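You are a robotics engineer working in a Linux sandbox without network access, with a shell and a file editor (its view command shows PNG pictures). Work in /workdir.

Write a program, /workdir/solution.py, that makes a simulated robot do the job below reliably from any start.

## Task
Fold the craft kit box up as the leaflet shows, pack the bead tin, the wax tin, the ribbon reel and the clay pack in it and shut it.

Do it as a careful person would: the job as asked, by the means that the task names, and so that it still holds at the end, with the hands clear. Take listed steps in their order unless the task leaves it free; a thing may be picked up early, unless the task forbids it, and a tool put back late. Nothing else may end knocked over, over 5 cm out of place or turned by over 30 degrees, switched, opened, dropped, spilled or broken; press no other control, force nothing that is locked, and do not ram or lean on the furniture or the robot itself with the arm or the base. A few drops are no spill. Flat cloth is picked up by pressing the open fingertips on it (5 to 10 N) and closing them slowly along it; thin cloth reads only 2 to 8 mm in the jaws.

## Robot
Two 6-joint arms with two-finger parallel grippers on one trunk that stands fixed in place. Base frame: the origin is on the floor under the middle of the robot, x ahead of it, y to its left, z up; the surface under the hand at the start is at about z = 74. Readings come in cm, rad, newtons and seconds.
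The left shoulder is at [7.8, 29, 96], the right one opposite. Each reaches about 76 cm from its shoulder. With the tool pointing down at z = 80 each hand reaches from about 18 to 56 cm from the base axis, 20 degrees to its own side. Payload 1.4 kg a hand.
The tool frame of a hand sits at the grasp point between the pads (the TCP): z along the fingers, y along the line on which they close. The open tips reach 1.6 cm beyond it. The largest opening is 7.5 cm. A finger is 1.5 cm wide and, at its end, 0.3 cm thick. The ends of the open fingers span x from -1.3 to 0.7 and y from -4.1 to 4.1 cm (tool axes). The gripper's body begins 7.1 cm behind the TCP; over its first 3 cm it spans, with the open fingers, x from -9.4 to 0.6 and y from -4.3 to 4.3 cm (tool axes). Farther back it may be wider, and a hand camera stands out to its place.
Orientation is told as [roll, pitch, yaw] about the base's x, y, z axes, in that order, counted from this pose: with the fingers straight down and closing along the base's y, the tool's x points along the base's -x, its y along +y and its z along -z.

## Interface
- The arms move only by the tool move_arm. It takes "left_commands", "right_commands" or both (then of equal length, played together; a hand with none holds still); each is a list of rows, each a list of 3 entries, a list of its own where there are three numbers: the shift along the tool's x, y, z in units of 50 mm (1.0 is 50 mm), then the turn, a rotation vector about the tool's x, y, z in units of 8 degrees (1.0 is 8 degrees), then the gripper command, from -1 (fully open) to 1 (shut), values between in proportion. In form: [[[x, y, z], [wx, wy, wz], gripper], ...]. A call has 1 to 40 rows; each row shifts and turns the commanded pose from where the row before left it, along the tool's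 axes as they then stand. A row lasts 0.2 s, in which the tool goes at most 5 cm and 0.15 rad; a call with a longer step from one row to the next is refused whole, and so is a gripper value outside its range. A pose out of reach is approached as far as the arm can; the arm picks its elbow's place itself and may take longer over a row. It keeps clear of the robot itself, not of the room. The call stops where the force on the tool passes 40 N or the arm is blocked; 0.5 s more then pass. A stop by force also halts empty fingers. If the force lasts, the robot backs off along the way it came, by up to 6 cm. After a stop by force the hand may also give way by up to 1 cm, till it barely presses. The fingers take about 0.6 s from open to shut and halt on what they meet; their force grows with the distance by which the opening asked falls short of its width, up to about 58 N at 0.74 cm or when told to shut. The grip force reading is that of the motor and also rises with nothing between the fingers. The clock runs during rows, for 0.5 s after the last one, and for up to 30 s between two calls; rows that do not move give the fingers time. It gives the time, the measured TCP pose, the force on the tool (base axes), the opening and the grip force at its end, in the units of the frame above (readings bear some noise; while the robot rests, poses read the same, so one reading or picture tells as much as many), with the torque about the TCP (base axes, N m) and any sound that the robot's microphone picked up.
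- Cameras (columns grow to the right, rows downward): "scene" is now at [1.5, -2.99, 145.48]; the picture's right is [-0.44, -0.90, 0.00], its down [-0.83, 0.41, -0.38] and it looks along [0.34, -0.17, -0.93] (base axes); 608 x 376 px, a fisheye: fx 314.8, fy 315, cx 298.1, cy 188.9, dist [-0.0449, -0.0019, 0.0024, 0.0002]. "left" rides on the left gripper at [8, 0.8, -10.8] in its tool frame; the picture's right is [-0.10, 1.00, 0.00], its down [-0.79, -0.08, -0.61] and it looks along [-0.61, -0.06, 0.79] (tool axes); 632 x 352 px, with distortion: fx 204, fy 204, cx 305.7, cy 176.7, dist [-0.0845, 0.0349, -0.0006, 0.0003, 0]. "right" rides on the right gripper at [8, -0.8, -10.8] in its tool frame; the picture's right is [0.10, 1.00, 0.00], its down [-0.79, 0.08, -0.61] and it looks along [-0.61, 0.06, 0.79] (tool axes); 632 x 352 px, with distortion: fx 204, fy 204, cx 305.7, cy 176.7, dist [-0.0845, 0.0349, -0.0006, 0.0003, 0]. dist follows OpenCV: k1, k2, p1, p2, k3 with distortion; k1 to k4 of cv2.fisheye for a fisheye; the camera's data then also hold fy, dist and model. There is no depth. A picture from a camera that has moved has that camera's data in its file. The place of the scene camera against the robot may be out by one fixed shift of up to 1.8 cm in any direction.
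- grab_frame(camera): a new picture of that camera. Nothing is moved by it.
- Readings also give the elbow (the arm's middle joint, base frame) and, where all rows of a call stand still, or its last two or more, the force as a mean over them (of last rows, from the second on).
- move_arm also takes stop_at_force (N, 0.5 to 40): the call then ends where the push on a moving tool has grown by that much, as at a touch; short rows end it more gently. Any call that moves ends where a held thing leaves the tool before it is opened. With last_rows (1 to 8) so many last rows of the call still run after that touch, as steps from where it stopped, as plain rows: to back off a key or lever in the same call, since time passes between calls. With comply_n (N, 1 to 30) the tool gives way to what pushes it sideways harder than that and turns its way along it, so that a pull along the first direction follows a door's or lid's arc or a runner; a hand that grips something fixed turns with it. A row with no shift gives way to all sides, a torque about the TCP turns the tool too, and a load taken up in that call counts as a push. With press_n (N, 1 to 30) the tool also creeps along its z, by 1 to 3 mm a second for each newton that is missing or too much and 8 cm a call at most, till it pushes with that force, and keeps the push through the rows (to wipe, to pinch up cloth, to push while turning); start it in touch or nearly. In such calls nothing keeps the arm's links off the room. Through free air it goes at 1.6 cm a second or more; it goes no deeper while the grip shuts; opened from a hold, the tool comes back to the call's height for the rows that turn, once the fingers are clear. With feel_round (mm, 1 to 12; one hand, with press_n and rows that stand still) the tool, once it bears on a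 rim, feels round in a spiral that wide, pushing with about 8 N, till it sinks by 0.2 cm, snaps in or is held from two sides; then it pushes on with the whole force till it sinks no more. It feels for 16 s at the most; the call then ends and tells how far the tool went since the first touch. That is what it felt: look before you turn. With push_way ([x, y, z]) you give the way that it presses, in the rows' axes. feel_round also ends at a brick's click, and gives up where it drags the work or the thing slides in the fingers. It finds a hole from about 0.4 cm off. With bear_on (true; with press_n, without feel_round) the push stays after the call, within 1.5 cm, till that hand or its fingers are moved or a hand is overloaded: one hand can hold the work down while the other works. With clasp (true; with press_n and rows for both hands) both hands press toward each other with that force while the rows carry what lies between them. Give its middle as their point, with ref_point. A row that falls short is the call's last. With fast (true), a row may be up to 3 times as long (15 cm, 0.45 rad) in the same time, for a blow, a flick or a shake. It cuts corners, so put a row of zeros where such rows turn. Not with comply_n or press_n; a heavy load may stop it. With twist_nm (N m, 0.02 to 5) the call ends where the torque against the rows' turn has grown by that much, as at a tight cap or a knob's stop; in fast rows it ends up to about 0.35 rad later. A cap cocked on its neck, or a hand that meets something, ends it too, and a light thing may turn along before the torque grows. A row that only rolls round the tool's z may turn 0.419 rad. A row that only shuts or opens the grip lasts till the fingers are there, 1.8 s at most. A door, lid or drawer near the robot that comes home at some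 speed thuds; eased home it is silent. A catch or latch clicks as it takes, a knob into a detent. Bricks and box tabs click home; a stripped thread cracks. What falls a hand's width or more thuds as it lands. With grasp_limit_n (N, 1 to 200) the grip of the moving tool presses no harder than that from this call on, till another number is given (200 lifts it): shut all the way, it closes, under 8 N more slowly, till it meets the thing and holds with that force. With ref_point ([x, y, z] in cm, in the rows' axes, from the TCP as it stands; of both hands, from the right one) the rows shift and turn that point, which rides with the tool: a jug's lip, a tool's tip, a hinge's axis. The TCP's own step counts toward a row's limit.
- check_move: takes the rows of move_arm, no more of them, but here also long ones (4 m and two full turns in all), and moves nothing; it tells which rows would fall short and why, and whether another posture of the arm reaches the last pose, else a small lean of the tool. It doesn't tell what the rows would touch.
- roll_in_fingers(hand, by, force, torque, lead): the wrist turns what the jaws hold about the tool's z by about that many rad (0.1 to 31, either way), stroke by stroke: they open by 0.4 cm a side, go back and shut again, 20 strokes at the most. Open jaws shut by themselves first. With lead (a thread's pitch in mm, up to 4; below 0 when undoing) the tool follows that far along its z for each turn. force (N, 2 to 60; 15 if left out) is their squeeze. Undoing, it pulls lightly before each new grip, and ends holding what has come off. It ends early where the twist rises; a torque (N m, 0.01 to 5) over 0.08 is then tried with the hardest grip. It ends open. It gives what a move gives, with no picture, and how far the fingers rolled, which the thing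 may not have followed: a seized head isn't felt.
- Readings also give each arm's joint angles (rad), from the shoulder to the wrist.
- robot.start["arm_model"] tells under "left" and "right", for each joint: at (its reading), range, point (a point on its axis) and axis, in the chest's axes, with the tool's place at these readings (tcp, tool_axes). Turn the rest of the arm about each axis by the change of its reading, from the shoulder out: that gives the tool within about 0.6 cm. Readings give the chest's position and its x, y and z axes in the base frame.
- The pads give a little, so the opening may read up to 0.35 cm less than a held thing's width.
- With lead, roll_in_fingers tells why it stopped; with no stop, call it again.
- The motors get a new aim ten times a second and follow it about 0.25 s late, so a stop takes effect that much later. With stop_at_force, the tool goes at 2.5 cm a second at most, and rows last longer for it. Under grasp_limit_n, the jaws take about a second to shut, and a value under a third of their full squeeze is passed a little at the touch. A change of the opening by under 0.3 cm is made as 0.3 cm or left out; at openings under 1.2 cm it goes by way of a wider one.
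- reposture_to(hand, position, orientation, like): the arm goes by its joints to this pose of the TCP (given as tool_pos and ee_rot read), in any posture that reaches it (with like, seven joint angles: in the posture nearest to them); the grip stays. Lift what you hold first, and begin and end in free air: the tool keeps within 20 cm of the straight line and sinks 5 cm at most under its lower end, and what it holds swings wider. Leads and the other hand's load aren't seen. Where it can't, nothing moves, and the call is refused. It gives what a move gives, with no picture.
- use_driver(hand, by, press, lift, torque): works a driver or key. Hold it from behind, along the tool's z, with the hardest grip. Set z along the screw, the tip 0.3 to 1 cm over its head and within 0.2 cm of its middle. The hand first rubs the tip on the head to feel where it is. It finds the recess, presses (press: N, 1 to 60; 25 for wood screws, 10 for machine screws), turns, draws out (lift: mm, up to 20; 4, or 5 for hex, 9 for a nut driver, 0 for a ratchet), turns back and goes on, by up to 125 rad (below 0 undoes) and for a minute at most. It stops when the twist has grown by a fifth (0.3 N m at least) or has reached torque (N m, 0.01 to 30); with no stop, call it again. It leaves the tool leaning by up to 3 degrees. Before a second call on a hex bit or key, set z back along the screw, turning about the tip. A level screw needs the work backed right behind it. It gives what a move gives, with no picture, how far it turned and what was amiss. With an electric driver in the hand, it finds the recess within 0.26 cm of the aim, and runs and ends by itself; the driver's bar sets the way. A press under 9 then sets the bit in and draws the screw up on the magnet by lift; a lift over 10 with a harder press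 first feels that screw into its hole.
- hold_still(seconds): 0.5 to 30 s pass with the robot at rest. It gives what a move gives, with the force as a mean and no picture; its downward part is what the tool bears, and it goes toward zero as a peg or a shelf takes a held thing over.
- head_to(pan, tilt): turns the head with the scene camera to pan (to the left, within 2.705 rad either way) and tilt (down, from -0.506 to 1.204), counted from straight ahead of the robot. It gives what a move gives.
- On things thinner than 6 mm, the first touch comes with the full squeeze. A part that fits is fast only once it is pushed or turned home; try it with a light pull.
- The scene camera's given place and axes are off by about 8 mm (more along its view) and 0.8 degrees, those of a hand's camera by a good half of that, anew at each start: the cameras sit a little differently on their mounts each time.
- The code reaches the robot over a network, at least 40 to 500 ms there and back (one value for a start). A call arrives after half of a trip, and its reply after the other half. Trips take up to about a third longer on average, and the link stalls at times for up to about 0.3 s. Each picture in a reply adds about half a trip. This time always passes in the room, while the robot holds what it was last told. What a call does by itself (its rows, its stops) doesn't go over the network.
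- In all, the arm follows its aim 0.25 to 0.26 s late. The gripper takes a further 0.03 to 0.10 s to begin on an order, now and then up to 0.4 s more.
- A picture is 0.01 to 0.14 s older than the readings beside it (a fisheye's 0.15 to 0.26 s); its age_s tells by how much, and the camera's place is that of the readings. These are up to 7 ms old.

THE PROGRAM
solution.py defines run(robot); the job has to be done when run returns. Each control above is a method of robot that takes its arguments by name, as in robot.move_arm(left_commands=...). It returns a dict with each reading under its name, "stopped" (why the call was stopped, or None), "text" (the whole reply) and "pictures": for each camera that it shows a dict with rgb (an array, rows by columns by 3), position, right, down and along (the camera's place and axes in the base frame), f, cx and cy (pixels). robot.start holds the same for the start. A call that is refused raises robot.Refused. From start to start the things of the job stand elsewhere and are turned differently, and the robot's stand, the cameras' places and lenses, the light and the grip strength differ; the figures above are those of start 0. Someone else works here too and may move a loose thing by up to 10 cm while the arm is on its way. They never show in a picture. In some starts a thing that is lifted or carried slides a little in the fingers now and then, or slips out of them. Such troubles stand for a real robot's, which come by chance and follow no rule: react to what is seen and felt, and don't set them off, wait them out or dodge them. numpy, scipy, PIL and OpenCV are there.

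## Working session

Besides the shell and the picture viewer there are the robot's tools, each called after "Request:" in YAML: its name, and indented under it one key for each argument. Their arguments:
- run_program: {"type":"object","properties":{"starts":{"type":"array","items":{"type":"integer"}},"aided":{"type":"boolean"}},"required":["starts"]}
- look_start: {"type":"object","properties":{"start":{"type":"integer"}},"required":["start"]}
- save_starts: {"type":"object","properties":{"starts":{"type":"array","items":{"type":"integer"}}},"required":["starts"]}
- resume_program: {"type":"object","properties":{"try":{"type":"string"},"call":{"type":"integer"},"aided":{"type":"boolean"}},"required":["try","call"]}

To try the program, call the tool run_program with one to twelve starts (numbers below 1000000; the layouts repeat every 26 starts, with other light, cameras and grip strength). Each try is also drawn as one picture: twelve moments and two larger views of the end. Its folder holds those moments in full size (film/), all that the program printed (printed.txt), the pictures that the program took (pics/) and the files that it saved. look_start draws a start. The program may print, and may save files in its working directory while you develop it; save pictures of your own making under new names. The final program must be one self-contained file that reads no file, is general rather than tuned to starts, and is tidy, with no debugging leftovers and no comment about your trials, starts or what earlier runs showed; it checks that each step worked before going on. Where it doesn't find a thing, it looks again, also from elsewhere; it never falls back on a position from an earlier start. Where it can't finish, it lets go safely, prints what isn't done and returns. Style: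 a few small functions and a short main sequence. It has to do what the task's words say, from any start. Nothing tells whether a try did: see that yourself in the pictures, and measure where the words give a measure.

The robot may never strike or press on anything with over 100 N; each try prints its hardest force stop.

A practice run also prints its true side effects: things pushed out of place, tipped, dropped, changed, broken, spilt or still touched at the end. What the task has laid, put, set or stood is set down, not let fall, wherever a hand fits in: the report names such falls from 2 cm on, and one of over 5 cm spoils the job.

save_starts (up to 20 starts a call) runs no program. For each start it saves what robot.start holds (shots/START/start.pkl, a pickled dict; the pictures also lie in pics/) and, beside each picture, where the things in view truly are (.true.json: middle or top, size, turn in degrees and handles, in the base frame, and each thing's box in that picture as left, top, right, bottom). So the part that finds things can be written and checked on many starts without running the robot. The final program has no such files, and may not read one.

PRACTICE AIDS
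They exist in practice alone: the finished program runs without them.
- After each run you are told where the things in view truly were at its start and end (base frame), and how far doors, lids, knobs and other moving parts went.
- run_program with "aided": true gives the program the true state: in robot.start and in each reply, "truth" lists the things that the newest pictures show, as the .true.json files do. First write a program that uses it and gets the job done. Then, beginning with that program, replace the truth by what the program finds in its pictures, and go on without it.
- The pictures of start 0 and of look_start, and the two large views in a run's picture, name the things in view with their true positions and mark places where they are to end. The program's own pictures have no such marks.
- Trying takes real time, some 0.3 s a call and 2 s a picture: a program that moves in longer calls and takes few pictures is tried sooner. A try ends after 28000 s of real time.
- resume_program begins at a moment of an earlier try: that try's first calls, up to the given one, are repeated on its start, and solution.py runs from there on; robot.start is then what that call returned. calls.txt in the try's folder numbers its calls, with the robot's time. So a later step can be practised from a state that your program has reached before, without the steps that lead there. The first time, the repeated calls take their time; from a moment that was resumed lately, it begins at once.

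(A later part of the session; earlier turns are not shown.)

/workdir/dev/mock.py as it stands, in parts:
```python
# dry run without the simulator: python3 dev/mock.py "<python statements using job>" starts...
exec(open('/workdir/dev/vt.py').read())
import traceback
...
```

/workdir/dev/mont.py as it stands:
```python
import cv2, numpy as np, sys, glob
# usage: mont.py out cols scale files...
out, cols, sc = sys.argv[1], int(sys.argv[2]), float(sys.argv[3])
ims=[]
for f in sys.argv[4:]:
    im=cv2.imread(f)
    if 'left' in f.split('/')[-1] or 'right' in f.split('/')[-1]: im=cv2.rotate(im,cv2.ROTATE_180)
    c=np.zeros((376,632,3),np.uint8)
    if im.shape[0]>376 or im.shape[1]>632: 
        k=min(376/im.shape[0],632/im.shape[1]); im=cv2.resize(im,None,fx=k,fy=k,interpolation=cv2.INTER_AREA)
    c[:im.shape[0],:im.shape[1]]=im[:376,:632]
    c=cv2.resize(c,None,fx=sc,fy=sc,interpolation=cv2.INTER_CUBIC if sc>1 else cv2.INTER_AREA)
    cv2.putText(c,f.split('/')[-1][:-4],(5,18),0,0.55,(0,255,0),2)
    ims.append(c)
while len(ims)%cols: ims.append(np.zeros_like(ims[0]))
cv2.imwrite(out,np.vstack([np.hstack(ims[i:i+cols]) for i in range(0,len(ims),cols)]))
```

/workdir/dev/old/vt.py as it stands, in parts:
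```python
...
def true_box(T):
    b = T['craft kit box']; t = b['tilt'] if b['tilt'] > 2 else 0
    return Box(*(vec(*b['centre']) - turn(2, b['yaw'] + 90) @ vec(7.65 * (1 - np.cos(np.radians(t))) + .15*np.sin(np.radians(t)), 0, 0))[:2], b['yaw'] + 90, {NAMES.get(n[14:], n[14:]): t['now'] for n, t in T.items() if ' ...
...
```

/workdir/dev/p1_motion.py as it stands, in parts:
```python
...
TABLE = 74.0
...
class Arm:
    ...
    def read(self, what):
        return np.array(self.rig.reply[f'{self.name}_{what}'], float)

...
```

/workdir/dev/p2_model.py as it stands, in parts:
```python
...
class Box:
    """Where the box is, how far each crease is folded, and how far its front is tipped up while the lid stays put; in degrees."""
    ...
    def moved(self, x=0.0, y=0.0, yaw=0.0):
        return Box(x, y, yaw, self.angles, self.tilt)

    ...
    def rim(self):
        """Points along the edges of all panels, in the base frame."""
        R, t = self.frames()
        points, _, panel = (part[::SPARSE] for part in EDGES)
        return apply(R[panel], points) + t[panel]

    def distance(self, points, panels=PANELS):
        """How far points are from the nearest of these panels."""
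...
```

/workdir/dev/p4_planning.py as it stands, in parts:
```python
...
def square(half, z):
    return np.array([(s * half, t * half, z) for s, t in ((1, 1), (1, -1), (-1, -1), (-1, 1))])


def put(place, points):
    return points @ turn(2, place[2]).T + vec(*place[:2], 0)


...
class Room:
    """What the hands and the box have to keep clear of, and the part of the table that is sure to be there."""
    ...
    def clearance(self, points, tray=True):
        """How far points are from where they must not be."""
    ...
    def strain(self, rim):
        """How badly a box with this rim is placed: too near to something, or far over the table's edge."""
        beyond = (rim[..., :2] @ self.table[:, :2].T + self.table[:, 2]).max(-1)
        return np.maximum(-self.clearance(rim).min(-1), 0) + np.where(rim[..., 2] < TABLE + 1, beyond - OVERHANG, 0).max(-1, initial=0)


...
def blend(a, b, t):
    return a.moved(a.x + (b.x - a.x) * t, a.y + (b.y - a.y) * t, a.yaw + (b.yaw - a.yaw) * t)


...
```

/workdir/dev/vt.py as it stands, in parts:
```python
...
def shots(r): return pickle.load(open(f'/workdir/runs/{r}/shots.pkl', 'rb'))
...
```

View /workdir/tmp/a.png

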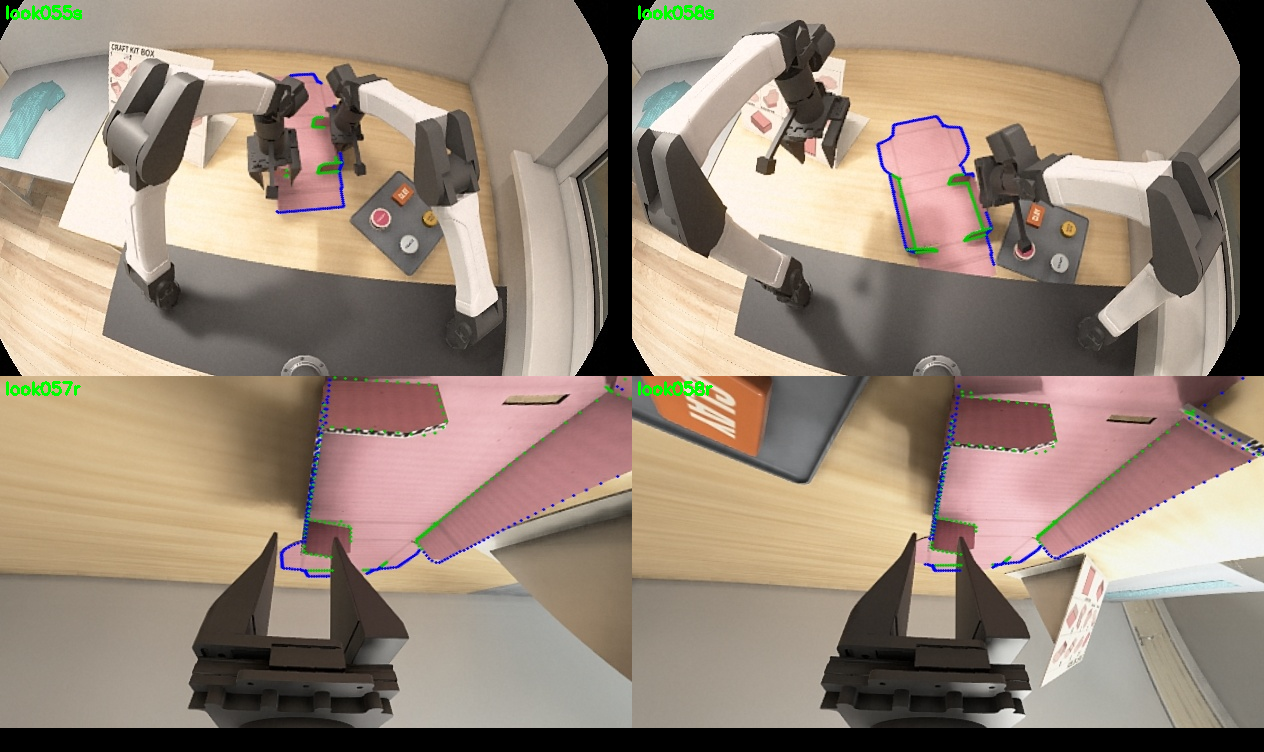

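```bash
cd /workdir; for s in 0 2 3 5 8 12; do echo "## $s"; grep -n "TEXT.*heard\|lock\|== front\|shut\|last" runs/058_start$s/log.txt | cut -c1-150; done; grep -n "" runs/058_start5/moves.txt | grep -A22 "want 0,0,-18" | tail -40 | cut -d: -f2 | cut -c1-170
```

```text
## 0
38: lock c300 t680 #64 [47.7 9.6 y29] F90 T76 I103 LS88 lfe90 RS88 rfe90
39:== front c300 t680 real 1064
110:   TEXT 517 heard: click, click
113: shut c529 t1283 #113 [43.4 10.1 y-113] B87 L93 tk86 RS90
114:== shut c529 t1283 real 1837
115:last [43.4 10.1 y-113] 
## 2
37: lock c299 t719 #62 [50.6 5.6 y20] F90 T77 I102 LS88 lfe90 RS89 rfe90
38:== front c299 t719 real 1109
97:   TEXT 539 heard: click, click
99: shut c544 t1410 #113 [42.0 1.4 y108] T81 I98 B88 L94 tk86 LS90 lbe90
100:== shut c544 t1410 real 1955
101:last [42.0 1.4 y108] 
## 3
37: lock c286 t632 #63 [33.8 4.6 y119] F90 T77 I102 B2 LS89 RS89 rfe90
38:== front c286 t632 real 978
41:   TEXT 298 heard: click, click
47:   STOP 326 stopped in row 6 (left hand): the arm was blocked; the commanded pose is now the measured one
81: shut c497 t1154 #108 [39.7 -4.3 y99] B88 L88 tk91 lbe90 rbe89
82:== shut c497 t1154 real 1644
83:last [39.7 -4.3 y99] 
## 5
39: lock c287 t636 #60 [44.0 8.9 y41] F90 T73 I105 LS88 lfe90 RS88 rfe90
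40:== front c287 t636 real 999
82: shut c490 t1161 #105 [44.2 7.2 y110] T78 I101 B87 L94 tk86 LS90 RS90 rbe89 rw94
83:== shut c490 t1161 real 1692
84:last [44.2 7.2 y110] 
## 8
40: lock c305 t718 #66 [37.3 7.4 y62] F90 T78 I101 LS89 lfe90 RS89
41:== front c305 t718 real 1162
46:   STOP 326 stopped in row 6 (left hand): the arm was blocked; the commanded pose is now the measured one
48:   STOP 337 stopped in row 6 (left hand): the arm was blocked (hand on something outside); the commanded pose is now the measured on
84:   TEXT 486 heard: click, click
92: shut c514 t1289 #109 [36.3 6.8 y102] T86 I93 B52 L52 tk13 lbe88 lw94 rw94
112:FAILED the lid is not shut
113:last [40.5 -4.1 y110] T88 I91 B48 tk23 lbe90 lw86 rw83
## 12
50: lock c328 t671 #70 [47.5 6.6 y-28] F90 T77 I102 LS89 lfe90 RS89 rfe90
51:== front c328 t671 real 1124
72:   STOP 403 stopped in row 7 (left hand): the arm was blocked; the commanded pose is now the measured one
134: shut c566 t1263 #124 [43.5 4.2 y-70] B87 L88 tk90 lbe94
135:== shut c566 t1263 real 1866
136:last [43.5 4.2 y-70] 
255 l rows 5 t586.7 at 39.1,16.8,76.3 miss 0.6,0.0,-0.1 lead -1.6,1.3,-3.7 5 deg want 0,0,-18 F 0,2,18 w0.2/0.0 g58 [43.2 9.0 y40] 
256 r rows 28 t593.1 at 30.1,-5.4,87.8 miss 0.4,0.4,0.0 lead -0.6,-0.2,0.3 2 deg want 0,0,0 F 2,1,-0 w0.0/0.0 g41 [43.2 9.0 y40] 
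258 l rows 10 t596.3 at 40.1,17.7,78.2 miss 0.8,0.3,0.2 lead -0.8,-0.2,-0.4 3 deg want 0,0,0 F -3,0,1 w0.2/0.0 g57 [43.4 9.2 y39 t16] B-3
259 r rows 7 t598.5 at 29.4,-5.8,81.1 miss -0.4,0.0,-0.7 lead -0.3,-0.2,-0.1 1 deg want 0,0,0 F 0,-0,1 w0.0/0.0 g42 [43.4 9.2 y39 t17] 
260 l rows 22 t603.7 at 39.4,17.0,76.6 miss 0.9,0.3,0.2 lead -0.8,-0.3,0.1 2 deg want 0,0,0 F 3,1,2 w0.2/0.0 g57 [43.9 9.5 y42] F72 T7 I6 B-1 lfe88
260 r rows 22 t603.7 at 37.6,0.9,82.4 miss 0.3,0.3,-0.1 lead 1.5,0.8,1.2 5 deg want 2,1,0 F -3,-2,1 w0.0/0.0 g42 [43.9 9.5 y42] 
261 l rows 5 t605.5 at 39.4,17.2,76.4 miss 0.9,0.4,-0.1 lead -2.4,1.0,-2.9 6 deg want 0,0,-18 F 4,3,16 w0.2/0.0 g57 [43.9 9.5 y42] LS88
262 r rows 3 t606.8 at 40.0,2.7,82.8 miss 0.6,0.4,0.1 lead 0.7,0.3,0.3 2 deg want 2,2,-1 F -4,-2,1 w0.0/0.0 g42 [43.9 9.5 y42] F91 T9 lfe90 rfe91
263 r rows 1 t607.8 at 40.0,2.7,82.8 miss 0.6,0.4,0.1 lead 0.3,0.0,0.1 1 deg want 1,1,0 F -3,-1,1 w0.0/0.0 g41 [43.9 9.5 y42] 
264 r rows 1 t608.7 at 39.7,2.5,82.7 miss 0.3,0.2,-0.1 lead 0.2,-0.1,0.1 1 deg want 0,-1,1 F -2,-1,0 w0.0/0.0 g42 [43.9 9.5 y42] T6
265 r rows 2 t609.9 at 39.5,2.3,80.9 miss -0.9,-0.7,-1.3 lead 1.2,0.6,0.7 3 deg want 1,0,-1 F -4,-2,1 w0.0/0.0 g41 [43.9 9.5 y42] T8
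266 r rows 1 t610.8 at 39.5,2.3,80.9 miss -0.9,-0.7,-1.3 lead 1.9,1.2,1.8 6 deg want 1,0,1 F -4,-3,0 w0.0/0.0 g42 [43.9 9.5 y42] 
267 r rows 1 t611.8 at 39.6,2.3,80.9 miss -0.8,-0.7,-1.2 lead 2.6,1.8,3.0 9 deg want 2,1,2 F -4,-3,-1 w0.0/0.0 g41 [43.9 9.5 y42] 
268 r rows 1 t612.7 at 39.7,2.4,81.0 miss -0.7,-0.7,-1.1 lead 3.2,2.4,4.1 11 deg want 2,1,4 F -4,-4,-0 w0.0/0.0 g41 [43.9 9.5 y42] lfe92
269 r rows 2 t613.8 at 40.8,3.5,81.2 miss -0.3,-0.1,-0.0 lead 1.1,0.5,0.1 5 deg want 1,1,1 F -4,-4,4 w3.0/3.0 g0 [44.2 9.6 y44] T30 I11 lfe109 rfe96
270 r rows 2 t615.0 at 41.7,4.4,80.4 miss 0.1,0.3,0.4 lead -0.6,-1.0,-2.0 2 deg want 0,-0,-1 F -2,-2,5 w4.8/4.8 g0 [44.2 9.6 y44] T54 I14 RS82 rfe99
271 r rows 1 t615.9 at 41.7,4.4,80.2 miss 0.2,0.4,0.3 lead -0.8,-1.3,-2.2 3 deg want 1,-0,-1 F -2,-2,6 w4.8/4.8 g0 [44.2 9.6 y44] T57
272 r rows 2 t617.1 at 41.8,4.6,79.4 miss 0.1,0.5,0.7 lead -1.2,-1.8,-2.8 6 deg want -0,-1,-2 F -4,-4,8 w4.8/4.8 g0 [44.2 9.6 y44] T59 I31 RS84
273 r rows 1 t618.1 at 41.8,4.5,79.4 miss 0.2,0.4,0.6 lead -1.4,-2.2,-3.2 7 deg want -0,-1,-3 F -4,-3,8 w4.8/4.8 g0 [44.2 9.6 y44] lfe106
274 r rows 1 t619.0 at 41.8,4.4,79.3 miss 0.2,0.3,0.5 lead -1.6,-2.5,-3.6 8 deg want 0,-1,-4 F -2,-2,9 w4.8/4.8 g0 [44.2 9.6 y44] T61
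275 r rows 1 t619.9 at 41.8,4.4,79.2 miss 0.2,0.3,0.5 lead -1.9,-2.9,-3.9 9 deg want 0,-1,-5 F -2,-1,8 w4.8/4.8 g1 [44.2 9.6 y44] T63 lfe103
276 r rows 3 t621.3 at 41.6,4.3,77.4 miss 0.2,0.4,0.0 lead -3.1,-3.7,-3.6 12 deg want -1,-2,-5 F -1,1,6 w4.2/4.2 g2 [44.2 9.6 y44] T87 I39 lfe93 RS89 rfe93
277 r rows 2 t622.4 at 41.1,3.9,76.7 miss 0.3,0.6,0.2 lead -3.6,-3.9,-3.2 13 deg want -3,-3,-4 F 1,2,5 w3.4/3.4 g2 [44.2 9.6 y43] F88 T92 I53 lfe90 rfe90
278 r rows 1 t623.4 at 40.8,3.5,76.4 miss 0.1,0.2,-0.1 lead -3.7,-4.0,-3.0 12 deg want -3,-4,-3 F 0,3,5 w3.4/3.4 g2 [44.2 9.6 y43] I64
279 r rows 3 t625.3 at 40.3,3.1,75.7 miss 1.0,0.9,0.5 lead -0.8,-0.8,-0.1 1 deg want 0,0,0 F 2,1,3 w2.2/2.2 g2 [44.1 9.6 y43] T88 I71
280 r rows 3 t626.6 at 40.0,2.8,75.8 miss 0.9,0.8,0.0 lead -1.1,-1.0,0.4 2 deg want 0,0,0 F 2,1,2 w1.3/0.0 g56 [44.1 9.6 y43] T73 I98
281 r rows 3 t627.9 at 39.2,2.1,75.9 miss 0.2,0.2,0.1 lead -0.1,-0.1,0.5 5 deg want 0,0,0 F 7,4,3 w1.2/0.0 g51 [43.8 8.6 y39] T70 I106
282 r rows 8 t630.8 at 39.3,2.0,75.6 miss 0.4,0.2,-0.2 lead -0.8,-1.0,-1.7 4 deg want 0,0,-4 F -5,-5,3 w0.9/0.0 g56 [44.1 8.8 y41] F90 T73
283 r rows 9 t633.5 at 41.5,-0.0,80.5 miss 0.4,0.3,-0.4 lead 0.1,-0.3,1.7 2 deg want 0,0,0 F 0,-0,-0 w3.0/3.0 g0 [44.1 8.9 y41] 
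```

```bash
cd /workdir; for s in 8 3 0; do echo "## $s"; grep "plans" runs/058_start$s/log.txt | tail -n +1 | grep -B0 "(1,\|(-1," | tail -4 | cut -c1-100; done; awk '$1>=474 && $1<=492' runs/058_start8/moves.txt | cut -c1-180; echo; tail -16 runs/058_start3/moves.txt | cut -c1-180; echo;  awk '$1>=510' runs/058_start0/moves.txt | cut -c1-180
```

```text
## 8
   plans r0:(-1,0) l0:(-90,0,0,12)
   plans r0:(-1,0) l0:(-60,0,0,12)
   plans r0:(-1,0) l0:(-90,0,15,12)
   plans r0:(-1,0) l0:(-90,0,15,12)
## 3
   plans r3:(1,82) l11:(210,15,180,(30,30)) l6:(180,-30)
   plans l4:(-1,87) r2:(-1,0,-20,30)
   plans l17:(1,87)
   plans r0:(-1,0) l0:(-60,0,0,12)
## 0
   plans r6:(-1,67) l14:(30,15,0,(30,30)) l16:(0,0)
   plans l1:(1,87) r4:(1,-3,20,30)
--
   plans l4:(1,0) r2:(60,-12,0,12)
475 r rows 10 t1198.2 at 39.9,-7.7,84.9 miss 0.5,0.5,-0.1 lead -0.0,0.1,-0.3 1 deg want 0,0,0 F -1,-1,1 w0.0/0.0 g34 [37.5 2.9 y102] 
477 r rows 10 t1201.7 at 39.2,-4.9,77.6 miss 0.4,0.4,0.0 lead -0.9,-0.3,-0.9 1 deg want 0,0,0 F -1,-1,0 w0.0/0.0 g34 [37.5 3.1 y102] 
478 l rows 6 t1203.7 at 30.8,30.7,89.8 miss -0.4,-0.1,-0.4 lead 0.1,-0.0,-0.5 1 deg want 0,0,0 F 0,-0,0 w0.0/0.0 g39 [37.5 3.1 y102] 
480 l rows 40 t1213.2 at 38.0,8.8,90.3 miss 1.2,4.1,7.5 lead -0.7,-5.1,-8.4 5 deg want 0,-2,-3 F -1,1,-0 w0.0/0.0 g38 [37.5 3.1 y101] L9
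481 l rows 14 t1216.8 at 36.8,4.1,82.8 miss 0.0,-0.6,-0.0 lead 0.4,-0.4,-0.7 0 deg want 0,-2,-3 F -2,2,2 w0.0/0.0 g39 [37.5 3.1 y102] B90 L61
485 r rows 11 t1221.7 at 40.3,-8.1,84.6 miss 0.5,0.5,0.2 lead -0.3,-0.3,0.9 2 deg want 0,0,0 F -0,0,0 w0.0/0.0 g34 [37.5 3.1 y102] 
486 l rows 25 t1227.5 at 35.1,4.5,81.4 miss -2.0,0.7,1.5 lead 0.9,1.2,-5.7 5 deg want 0,-2,-16 F -5,6,25 w0.0/0.0 g38 [36.8 5.2 y102] T82 I97 B86 L78 tk87
486 r rows 25 t1227.5 at 38.9,-1.3,80.6 miss 0.4,1.9,1.2 lead -0.9,-0.0,-1.6 1 deg want -1,4,0 F -0,-2,3 w0.0/0.0 g34 [36.8 5.2 y102] 
487 r rows 9 t1230.2 at 40.2,-8.1,84.4 miss 0.5,0.5,-0.0 lead -0.1,-0.5,1.1 2 deg want 0,0,0 F -0,0,0 w0.0/0.0 g34 [36.8 5.1 y102] 
488 l rows 7 t1232.4 at 36.6,4.9,80.8 miss -0.9,3.1,1.7 lead -1.7,0.2,-6.9 4 deg want 0,-0,-16 F 0,9,33 w0.0/0.0 g38 [36.8 5.1 y102] T85 I94
491 l rows 2 t1236.5 at 36.1,4.3,81.8 miss 0.4,-0.0,0.9 lead -0.3,0.0,-0.9 1 deg want 0,0,0 F 0,-1,-0 w4.0/4.0 g0 [36.8 5.0 y102] B90 L74 tk61
492 l rows 3 t1237.9 at 35.9,4.5,86.1 miss 0.2,0.1,0.1 lead 0.1,-0.3,1.0 1 deg want 0,0,0 F 0,0,1 w4.0/4.0 g0 [36.8 5.0 y102] B83 L64

475 l rows 7 t1101.5 at 31.7,-3.3,76.4 miss -0.0,0.3,-0.0 lead -0.1,-0.2,-0.4 2 deg want 0,0,0 F 0,2,0 w0.2/0.0 g50 [39.9 -0.4 y101 t3] 
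476 l rows 9 t1104.2 at 31.0,-3.8,82.1 miss -0.2,-0.0,-0.4 lead 0.3,-0.3,1.6 2 deg want 0,0,0 F -0,1,0 w3.0/3.0 g0 [39.9 -0.4 y101] B24
479 l rows 13 t1108.5 at 28.4,28.2,98.1 miss -0.6,0.2,0.1 lead -0.2,-0.2,0.1 1 deg want 0,0,0 F 1,-1,1 w3.0/3.0 g0 [39.9 -0.4 y101] 
480 r rows 10 t1111.4 at 42.4,-10.4,84.3 miss 0.1,0.1,-0.7 lead 0.4,0.4,0.3 2 deg want 0,0,0 F -2,-1,-0 w1.1/0.0 g0 [39.9 -0.4 y101] 
482 r rows 10 t1114.6 at 41.3,-8.1,77.1 miss -0.4,-0.4,-0.5 lead -0.2,0.6,-0.1 1 deg want 0,0,0 F -2,0,0 w0.0/0.0 g11 [39.9 -0.4 y101] 
483 l rows 8 t1116.9 at 34.4,29.2,89.5 miss -0.0,0.1,-0.2 lead -0.2,-0.2,-0.7 1 deg want 0,0,0 F -1,-0,1 w0.0/0.0 g38 [39.9 -0.4 y101] 
485 l rows 40 t1126.1 at 38.2,6.5,90.5 miss -1.5,4.3,7.7 lead 2.0,-5.0,-8.7 6 deg want 0,-2,-3 F -2,2,-0 w0.0/0.0 g36 [40.0 -0.7 y100] L8
486 l rows 14 t1129.7 at 39.3,2.1,82.6 miss -0.4,-0.1,-0.2 lead 0.8,-0.8,-0.7 1 deg want 0,-2,-3 F -3,2,1 w0.0/0.0 g37 [40.1 -1.0 y100] B90 L55 rbe90
490 r rows 12 t1134.1 at 42.6,-11.8,83.9 miss 0.0,0.1,-0.5 lead 0.3,0.1,1.5 2 deg want 0,0,0 F 0,0,0 w0.0/0.0 g12 [40.1 -1.0 y100] lbe90
491 l rows 25 t1139.9 at 40.9,2.7,79.6 miss 0.7,2.0,-0.4 lead -3.0,0.3,-5.2 7 deg want 0,-2,-16 F 2,7,20 w0.0/0.0 g37 [40.3 -1.4 y99] B88 L85 tk109
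491 r rows 25 t1139.9 at 41.8,-6.4,78.1 miss 0.2,-0.0,-1.3 lead -0.9,1.7,0.8 4 deg want -1,4,0 F 2,-2,1 w0.0/0.0 g11 [40.3 -1.4 y99] 
492 r rows 9 t1142.4 at 42.6,-12.3,83.7 miss 0.0,-0.4,-0.7 lead 0.4,0.2,1.8 3 deg want 0,0,0 F -1,1,-1 w0.0/0.0 g11 [39.9 -3.4 y99] L88 tk99
493 l rows 6 t1144.3 at 40.6,0.6,79.2 miss -0.0,2.0,0.1 lead -2.8,1.8,-6.1 9 deg want 0,-0,-16 F -1,5,20 w0.0/0.0 g37 [39.9 -3.4 y99] B91 L85 tk101 lbe94 rbe94
494 l rows 15 t1148.0 at 41.0,-1.2,89.5 miss 0.3,0.2,-0.5 lead -0.2,-0.3,1.8 1 deg want 0,0,0 F 0,-0,-1 w0.0/0.0 g38 [39.7 -4.3 y99] B88 L88 tk91 rbe89
495 l rows 15 t1151.8 at 28.7,27.9,98.1 miss -0.3,-0.1,0.1 lead -0.5,0.5,-0.0 1 deg want 0,0,0 F 0,-0,0 w0.0/0.0 g38 [39.7 -4.3 y99] 
496 r rows 9 t1154.3 at 28.7,-28.0,98.2 miss -0.3,0.0,0.2 lead -0.6,-0.4,-0.1 1 deg want 0,0,0 F 2,0,1 w0.0/0.0 g11 [39.7 -4.3 y99] lbe90

512 l rows 22 t1237.8 at 46.9,19.4,85.0 miss -0.1,-0.0,0.0 lead -0.0,0.1,-0.4 1 deg want 0,0,0 F -3,0,-0 w0.0/0.0 g44 [43.5 9.6 y-112] 
514 l rows 10 t1241.2 at 45.1,17.0,76.7 miss -0.6,-0.0,-0.9 lead 0.6,-0.4,1.4 2 deg want 0,0,0 F 2,0,-1 w0.0/0.0 g44 [43.5 9.6 y-112] 
515 r rows 13 t1244.6 at 31.8,-16.7,89.7 miss -0.2,0.1,-0.2 lead -0.2,0.2,-0.7 2 deg want 0,0,0 F 0,-1,0 w1.0/0.0 g0 [43.5 9.6 y-112] 
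517 r rows 40 t1253.9 at 41.0,3.7,89.9 miss -0.7,-4.3,7.1 lead 1.2,4.9,-8.3 4 deg want 1,1,-3 F -3,-3,-0 w0.0/0.0 g36 [43.5 9.7 y-112] L12
518 r rows 13 t1257.3 at 42.0,8.3,82.7 miss 0.3,0.4,-0.1 lead 0.2,0.3,-1.2 1 deg want 1,1,-3 F -2,-2,1 w0.0/0.0 g36 [43.4 9.8 y-113] B90 L61 rbe90
522 l rows 11 t1261.8 at 46.5,20.5,83.9 miss -0.6,-0.2,-0.5 lead 0.1,0.2,1.2 1 deg want 0,0,0 F 1,0,-0 w0.0/0.0 g44 [43.4 9.8 y-113] 
523 l rows 23 t1267.2 at 44.4,14.8,78.3 miss -0.5,-0.6,-1.1 lead -1.0,-1.3,0.6 4 deg want -2,-4,0 F 1,3,0 w0.0/0.0 g44 [43.2 9.3 y-112] B87 L88 tk108
523 r rows 23 t1267.2 at 41.7,8.4,79.3 miss -0.6,-0.5,-0.7 lead -1.5,-3.1,-7.2 11 deg want 1,2,-16 F -0,-4,14 w0.0/0.0 g36 [43.2 9.3 y-112] 
524 l rows 9 t1269.8 at 47.3,20.4,84.6 miss 0.1,-0.2,0.3 lead -0.2,0.7,-0.7 1 deg want 0,0,0 F -2,-1,-0 w0.0/0.0 g44 [43.4 10.1 y-113] I98 L95 tk85
525 r rows 6 t1271.8 at 42.0,9.3,78.2 miss -1.1,-1.5,-0.9 lead -2.0,-3.5,-7.8 12 deg want 0,0,-16 F -1,-4,17 w0.0/0.0 g36 [43.4 10.1 y-113] B90 L92 tk88
526 r rows 15 t1275.6 at 42.2,10.5,88.6 miss -0.9,-0.3,-1.4 lead -0.1,-0.4,-1.1 2 deg want 0,0,0 F -1,-2,-1 w0.0/0.0 g36 [43.4 10.1 y-113] B87 tk86
527 l rows 12 t1278.8 at 28.6,28.0,98.1 miss -0.4,-0.0,0.1 lead -0.4,0.3,0.0 1 deg want 0,0,0 F 1,-0,0 w0.0/0.0 g44 [43.4 10.1 y-113] 
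528 r rows 18 t1283.2 at 29.0,-28.0,98.1 miss 0.0,-0.0,0.1 lead -0.1,-0.3,-0.0 1 deg want 0,0,0 F 1,-0,-0 w0.0/0.0 g37 [43.4 10.1 y-113] 
```

```bash
cd /workdir; tail -32 runs/058_start8/log.txt | cut -c1-160;  python3 - <<'E'
import pickle
S=pickle.load(open('runs/058_start8/shots.pkl','rb'))
for i in range(98,112):
    if 'cp' in S[i]: print(i,S[i]['cp']['n'],[v[0] for v in S[i]['views']])
E
```

```text
   plans r0:(-1,0) l0:(-90,0,0,12)
   TEXT 486 heard: click, click
   HALTED c488 a hand has strayed
   look 105 s True -0.2,-0.0,-0.7,0.0 {'T': '76/85'}
   plans r0:(-1,0) l0:(-90,0,0,12)
   look 106 r True -0.2,0.0,-0.5,0.0 {'T': '76/85', 'I': '103/93'}
   look 107 l True -0.2,0.0,-0.3,0.0 {'T': '76/85', 'I': '103/93'}
   look 108 rls True -0.2,0.2,0.0,0.0 {'T': '76/85', 'I': '103/93'}
   look 109 s True -0.2,-0.2,-1.4,0.0 {'L': '45/52', 'tk': '61/12'}
 shut c514 t1289 #109 [36.3 6.8 y102] T86 I93 B52 L52 tk13 lbe88 lw94 rw94
   plans r0:(-1,0) l0:(-60,0,0,12)
   look 110 r True -0.1,-0.0,-0.8,0.0 {'T': '76/85', 'I': '103/93', 'L': '46/52', 'tk': '68/12'}
   look 111 l True -0.0,-0.1,-0.6,0.0 {'T': '76/85', 'I': '103/93', 'L': '44/52', 'tk': '69/12'}
   look 112 rls True -0.2,0.1,0.8,0.0 {'T': '75/85', 'I': '103/93', 'B': '83/68', 'tk': '67/12', 'lbe': '87/108'}
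   STOP 525 stopped in row 25 (left hand): the force on the tool passed its limit at 43 N (the readings are from after the stop); th
   HALTED c525 stopped in row 25 (l
   look 113 s True -0.1,-0.1,-2.0,0.0 {'T': '76/85', 'L': '43/52', 'tk': '58/19'}
   plans r0:(-1,0) l0:(-90,0,15,12)
   look 114 r True -0.1,-0.1,-1.2,0.0 {'T': '75/85', 'I': '103/93', 'L': '44/52', 'tk': '57/19'}
   look 115 l True -0.2,-0.2,-0.0,0.0 {'T': '75/85', 'I': '104/93', 'L': '44/52', 'tk': '55/19'}
   look 116 rls True -0.1,0.1,-0.1,0.0 {'T': '75/85', 'I': '104/93', 'tk': '57/19', 'lw': '96/90', 'rw': '96/90'}
   STOP 546 stopped in row 5 (left hand): the force on the tool passed its limit at 41 N (the readings are from after the stop); the
   HALTED c546 stopped in row 5 (le
   look 117 s True -0.1,-0.1,-2.0,0.0 {'T': '75/87', 'L': '47/54', 'tk': '58/10', 'lw': '96/90', 'rw': '96/90'}
   plans r0:(-1,0) l0:(-90,0,15,12)
   look 118 r True -0.0,-0.1,-2.0,0.0 {'T': '75/87', 'I': '104/91', 'L': '48/54', 'tk': '61/10', 'lw': '96/90', 'rw': '96/90'}
   look 119 l True 0.0,-0.1,-1.2,0.0 {'T': '76/87', 'I': '103/91', 'L': '47/54', 'tk': '61/10', 'lw': '96/90', 'rw': '96/90'}
   look 120 rls True -0.1,0.7,0.7,0.0 {'T': '76/87', 'I': '103/91', 'B': '84/66', 'tk': '66/10', 'lbe': '87/103', 'lw': '96/87', 'rw': '96/87'}
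   HALTED c566 a hand has strayed
FAILED the lid is not shut
last [40.5 -4.1 y110] T88 I91 B48 tk23 lbe90 lw86 rw83
end real 2065
101 469 ['right']
102 476 ['right']
103 479 ['left']
104 484 ['right', 'left', 'scene']
105 497 ['scene']
106 499 ['right']
107 502 ['left']
108 506 ['right', 'left', 'scene']
109 514 ['scene']
110 516 ['right']
111 519 ['left']
```

```bash
cd /workdir; cat > tmp/t4.py <<'E'
exec(open('/workdir/dev/vt.py').read())
S=shots('058_start12'); c=S[56]['cp']; room=Room.__new__(Room); room.__dict__=c['room']; b=Box(*c['box']); g=b.moved(31,3,24)
print(len(b.rim()))
for t in np.linspace(0,1,11):
    x=blend(b,g,t); print(round(t,1), round(room.clearance(x.rim()).min(),2), round(room.strain(x.rim()),2), round(x.distance(put(room.tray,square(10.5,TABLE))).min(),2))
for r in ('058_start0','058_start2','058_start3','058_start5','058_start12'):
    s=[s for s in shots(r) if 'cp' in s]
    for q in s[-2:]:
        t=true_box(q['T']); b=Box(*q['box']); print(r,[v[0] for v in q['views']],*['%s %.0f/%.0f'%(k,b.angles[k],t.angles[k]) for k in ('back','lid','tuck')], np.round([b.x-t.x,b.y-t.y,b.yaw-t.yaw],1))
E
python3 tmp/t4.py; cat dev/mock.py; cat tmp/whole.txt; cat dev/mall.sh
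```

```text
138
0.0 1.04 1.85 2.73
0.1 0.36 0.0 1.03
0.2 -0.49 0.49 0.5
0.3 -0.63 0.63 0.29
0.4 -1.38 1.38 0.11
0.5 -1.15 1.15 -0.0
0.6 -2.25 2.25 -0.0
0.7 -1.43 1.43 0.0
0.8 -0.6 0.6 0.0
0.9 -0.78 0.78 0.09
1.0 -0.04 0.04 0.31
058_start0 ['left', 'right', 'scene'] back 91/90 lid 61/61 tuck 63/62 [ -0.8  -0.3 360.9]
058_start0 ['scene'] back 87/87 lid 91/93 tuck 92/86 [ -0.7  -0.2 360.1]
058_start2 ['right', 'left', 'scene'] back 91/90 lid 56/58 tuck 62/61 [-0.6 -0.2 -0.3]
058_start2 ['scene'] back 88/88 lid 91/94 tuck 92/86 [-0.6 -0.2 -0.7]
058_start3 ['right', 'left', 'scene'] back 90/90 lid 66/55 tuck 55/54 [0.3 0.9 0.5]
058_start3 ['scene'] back 87/88 lid 89/88 tuck 92/91 [0.3 1.  0.2]
058_start5 ['right', 'left', 'scene'] back 90/90 lid 59/59 tuck 63/62 [-0.3 -0.3 -0.8]
058_start5 ['scene'] back 89/87 lid 91/94 tuck 92/86 [-0.3 -0.2 -0.5]
058_start12 ['left', 'right', 'scene'] back 91/90 lid 58/59 tuck 58/57 [-0.9 -0.1 -0.5]
058_start12 ['scene'] back 88/87 lid 88/88 tuck 92/90 [-0.8 -0.1 -0.3]
# dry run without the simulator: python3 dev/mock.py "<python statements using job>" starts...
exec(open('/workdir/dev/vt.py').read())
import traceback
class Fake:
    class Refused(Exception): pass
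    def __init__(s, st):
        s.start = start(st); s.r = {k: v for k, v in s.start.items() if k != 'pictures'}; s.calls = s.rows = 0; s.least = 9; s.worst = {}
        s.pose = {n: (vec(*s.r[n + '_tool_pos']), Rotation.from_euler('xyz', s.r[n + '_ee_rot']).as_matrix() @ DOWN) for n in ('left', 'right')}
    def out(s):
        for n, (p, R) in s.pose.items(): s.r[n + '_tool_pos'], s.r[n + '_ee_rot'] = p, Rotation.from_matrix(R @ DOWN).as_euler('xyz')
        s.calls += 1; s.r['time_s'] += .9; return dict(s.r)
    def note(s, k, v, *more):
        if v < s.worst.get(k, (99,))[0]: s.worst[k] = (round(float(v), 2), s.tag, *more)
    def move_arm(s, left_commands=None, right_commands=None, **o):
        assert not (left_commands and right_commands) or len(left_commands) == len(right_commands)
        for i in range(len(left_commands or right_commands)):
            for n, rows in (('left', left_commands), ('right', right_commands)):
                if not rows: continue
                assert 1 <= len(rows) <= 40
                d, w, g = rows[i]; assert np.linalg.norm(d) <= 1 and np.linalg.norm(w) * np.radians(8) <= .15 and -1 <= g <= 1
                p, R = s.pose[n]; s.pose[n] = p + R @ vec(*d) * 5, R @ Rotation.from_rotvec(vec(*w) * np.radians(8)).as_matrix()
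                s.r['text'] = ''; s.r[n + '_gripper_width'] = max((1 - g) / 2 * OPEN, s.thick)
                s.note('slack', slack(inverse(1 if n == 'left' else -1, *s.pose[n])))
            balls = [arm_balls(sd, inverse(sd, *s.pose[n]), s.r[n + '_gripper_width']) for n, sd in (('left', 1), ('right', -1))]
            s.note('apart', apart(*balls)); c = np.array([s.room.clearance(b, False) - RADII for b in balls]); i = np.unravel_index(c.argmin(), c.shape); s.note('room', c.min(), i[1], np.array(balls)[i].round())
            s.rows += 1; s.r['time_s'] += .2
        return s.out()
    thick = .3; tag = ''
    def reposture_to(s, hand, position, orientation): s.pose[hand] = vec(*position), Rotation.from_euler('xyz', orientation).as_matrix() @ DOWN; return s.out()
    def head_to(s, **k): return s.out()
    def hold_still(s, **k): return s.out()
def mock_look(s, *arms, scene=True):
    s.looks += len(arms or s.busy()) + scene; g = s.sight.guesses[-1]; s.sight.guesses = ({},)
    s.sight.box = s.box.folded(**{k: np.float64(min(a, s.box.angles[k] + 55) if k in FLAPS and 'lid' not in g else min(a, 88) if k in EARS else a) for k, a in g.items()})
Arm.miss = lambda s: np.zeros(3)
Job.look = mock_look
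_sl, _ar = Job.slide, Job.arrange
def sl(s, plan, goal): s.notes.append('>%s%.0f(%d,%d,%d)' % (plan.arm.name[0], plan.cost, goal.x, goal.y, goal.yaw)); s.rig.robot.tag = 'slide'; _sl(s, plan, goal)
def ar(s, *a, **k):
    t = time.time(); n = sys._getframe(1).f_code.co_name; p = _ar(s, *a, **k); s.rig.robot.tag = n; s.slow = max(s.slow, time.time() - t)
    s.notes.append('+'.join('%s%.0f' % (x.arm.name[0], x.cost) for x in p)); return p
Job.slide, Job.arrange = sl, ar
def mock_sighted(s, view, supply, span):
    t = LAY[s.job.st][supply.name]; d = s.job.room.tray - s.job.tray0; s.spots[supply] = Box(t['centre'][0] + d[0], t['centre'][1] + d[1], t['yaw'] % 180 * (supply.length > supply.width)); return True
Packer.sighted = mock_sighted
Sight.view = lambda s, c: None
find_tray = lambda *a: None
_pu, _ld = Packer.pick_up, Packer.lay_down
def pu(s, supply, plan): s.rig.robot.thick = plan.notes[1]; s.rig.robot.tag = 'pick'; s.job.notes.append('%s:%s%.0f/%d' % (supply.name[0], plan.arm.name[0], plan.cost, plan.notes[0])); return _pu(s, supply, plan)
def ld(s, *a): s.rig.robot.tag = 'lay'; r = _ld(s, *a); s.rig.robot.thick = .3; return r
Packer.pick_up, Packer.lay_down = pu, ld
_dt = Packer.draw_tray
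def dt(s, spot): s.job.notes.append('DRAW'); s.rig.robot.tag = 'draw'; _dt(s, spot)
Packer.draw_tray = dt
DONE = dict(front=90, top=80, inner=100, **{k: 88 for k in [*EARS, *SIDES.values()]})
OPENBOX = {**DONE, 'back': 32, 'left wing': 92, 'right wing': 92, 'tuck': 48}
def mock(st, **angles):
    T = LAY[st]; f = Fake(st); job = Job(f); job.notes, job.looks, job.slow = [], 0, 0
    job.sight.box = true_box(T).folded(**angles); t = T['supplies tray']; l = [v for k, v in T.items() if 'leaflet' in k or 'stand' in k]
    f.room = job.room = Room(vec(*t['centre'][:2], t['yaw'] % 90), LEAF[st], TAB[st])
    for arm in job.rig.arms: arm.go(Way(vec(29, 28 * arm.side, TABLE + 24), DOWN, TIP, OPEN, np.zeros(3)), step=3)
    f.worst = {}; job.st, job.tray0 = st, job.room.tray.copy(); return job
TAB = pickle.load(open('/workdir/tmp/tab.pkl', 'rb'))
LEAF = pickle.load(open('/workdir/tmp/leaf.pkl', 'rb'))
if __name__ == '__main__' and len(sys.argv) > 1:
    for st in map(int, sys.argv[2:] or range(26)):
        job = mock(st); f = job.rig.robot; t = time.time(); b = job.box
        try: exec(sys.argv[1])
        except Failed as e: job.notes.append('FAILED %s' % e)
        print(st, '(%d,%d,%d)' % (b.x, b.y, b.yaw), *job.notes, '| c%d t%d p%d cpu%d/%d' % (f.calls, f.r['time_s'], job.looks, time.time() - t, job.slow), *['%s%s' % (k, v) for k, v in f.worst.items() if v[0] < {'slack': .02, 'apart': 1.5, 'room': -2}[k]], flush=True)
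raise_flaps(job, SIDES.values(), 86); job.notes.append('|'); fold_ears(job); job.notes.append('|'); fold_front(job); job.notes.append('|'); crease_back(job); job.notes.append('|'); raise_flaps(job, ('left wing', 'right wing'), 90); raise_flap(job, 'tuck', 38); job.notes.append('|'); set_down(job); job.notes.append('|'); pack_supplies(job); job.notes.append('|'); shut_lid(job)
#!/bin/bash
cd /workdir; python3 dev/mock.py "$1" $(seq 0 12) > tmp/m1.txt 2>&1 & python3 dev/mock.py "$1" $(seq 13 25) > tmp/m2.txt 2>&1; wait; cat tmp/m1.txt tmp/m2.txt
```

```bash
cd /workdir; awk '$1>=497 && $1<=513' runs/058_start8/moves.txt | cut -c1-180; python3 dev/mont.py tmp/a.png 3 0.8 runs/058_start8/look104{r,l,s}.jpg runs/058_start8/look108{r,l,s}.jpg runs/058_start3/look107{r,l,s}.jpg
```

```text
498 r rows 10 t1250.5 at 38.9,-5.4,84.6 miss 0.1,0.3,-0.4 lead 0.3,0.3,0.0 1 deg want 0,0,0 F -2,-1,-1 w0.0/0.0 g39 [36.8 5.0 y102] 
500 r rows 10 t1254.2 at 38.1,-3.3,77.4 miss -0.2,-0.3,-0.2 lead 0.1,0.5,-0.4 1 deg want 0,0,0 F -2,-1,-0 w0.0/0.0 g39 [36.8 5.0 y102] 
501 l rows 7 t1256.7 at 34.4,16.7,97.1 miss 0.1,-0.1,-0.3 lead 0.5,-0.5,0.1 1 deg want 0,0,0 F -1,1,-0 w0.0/0.0 g39 [36.8 5.0 y102] 
503 l rows 33 t1264.7 at 36.7,5.8,82.9 miss 0.4,-1.0,0.1 lead -0.1,0.0,-0.9 2 deg want 0,-2,-3 F -0,0,1 w0.0/0.0 g40 [36.8 5.0 y102] B84 L69 lw94 rw94
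507 r rows 11 t1269.5 at 39.1,-6.4,84.4 miss 0.0,0.1,0.0 lead 0.2,0.1,1.1 1 deg want 0,0,0 F 0,0,-1 w0.0/0.0 g39 [36.8 5.0 y102] 
508 l rows 25 t1275.3 at 34.2,6.6,81.3 miss -2.2,0.7,1.4 lead 1.1,1.1,-5.3 5 deg want 0,-2,-16 F -3,5,26 w0.0/0.0 g39 [36.1 7.5 y102] B86 L79 tk79
508 r rows 25 t1275.3 at 37.5,0.5,80.3 miss -0.4,1.6,0.9 lead -0.2,0.3,-1.3 1 deg want -1,4,0 F 1,-2,4 w0.0/0.0 g40 [36.1 7.5 y102] 
509 r rows 9 t1278.0 at 38.8,-6.8,84.0 miss -0.3,-0.2,-0.4 lead 0.3,0.1,1.3 2 deg want 0,0,0 F 0,2,-1 w0.0/0.0 g39 [36.4 7.8 y102] B90 L88 tk5
510 l rows 7 t1280.2 at 36.5,6.5,79.1 miss -0.3,2.7,-0.0 lead -2.5,0.8,-4.9 6 deg want 0,-0,-16 F 2,5,24 w0.0/0.0 g39 [36.4 7.8 y102] tk-11
511 l rows 15 t1283.9 at 37.2,4.2,89.8 miss 0.4,0.3,-0.2 lead -0.2,-0.5,1.4 1 deg want 0,0,0 F 1,1,-0 w0.0/0.0 g39 [36.3 6.8 y102] L59 tk12
512 l rows 10 t1286.8 at 28.7,28.1,98.2 miss -0.3,0.1,0.2 lead -0.5,0.3,-0.1 1 deg want 0,0,0 F 2,-1,0 w0.0/0.0 g39 [36.3 6.8 y102] L52
513 r rows 9 t1289.4 at 28.7,-28.0,98.1 miss -0.3,0.0,0.1 lead -0.5,-0.4,0.0 1 deg want 0,0,0 F 0,-1,1 w0.0/0.0 g39 [36.3 6.8 y102] B52 lbe88
```

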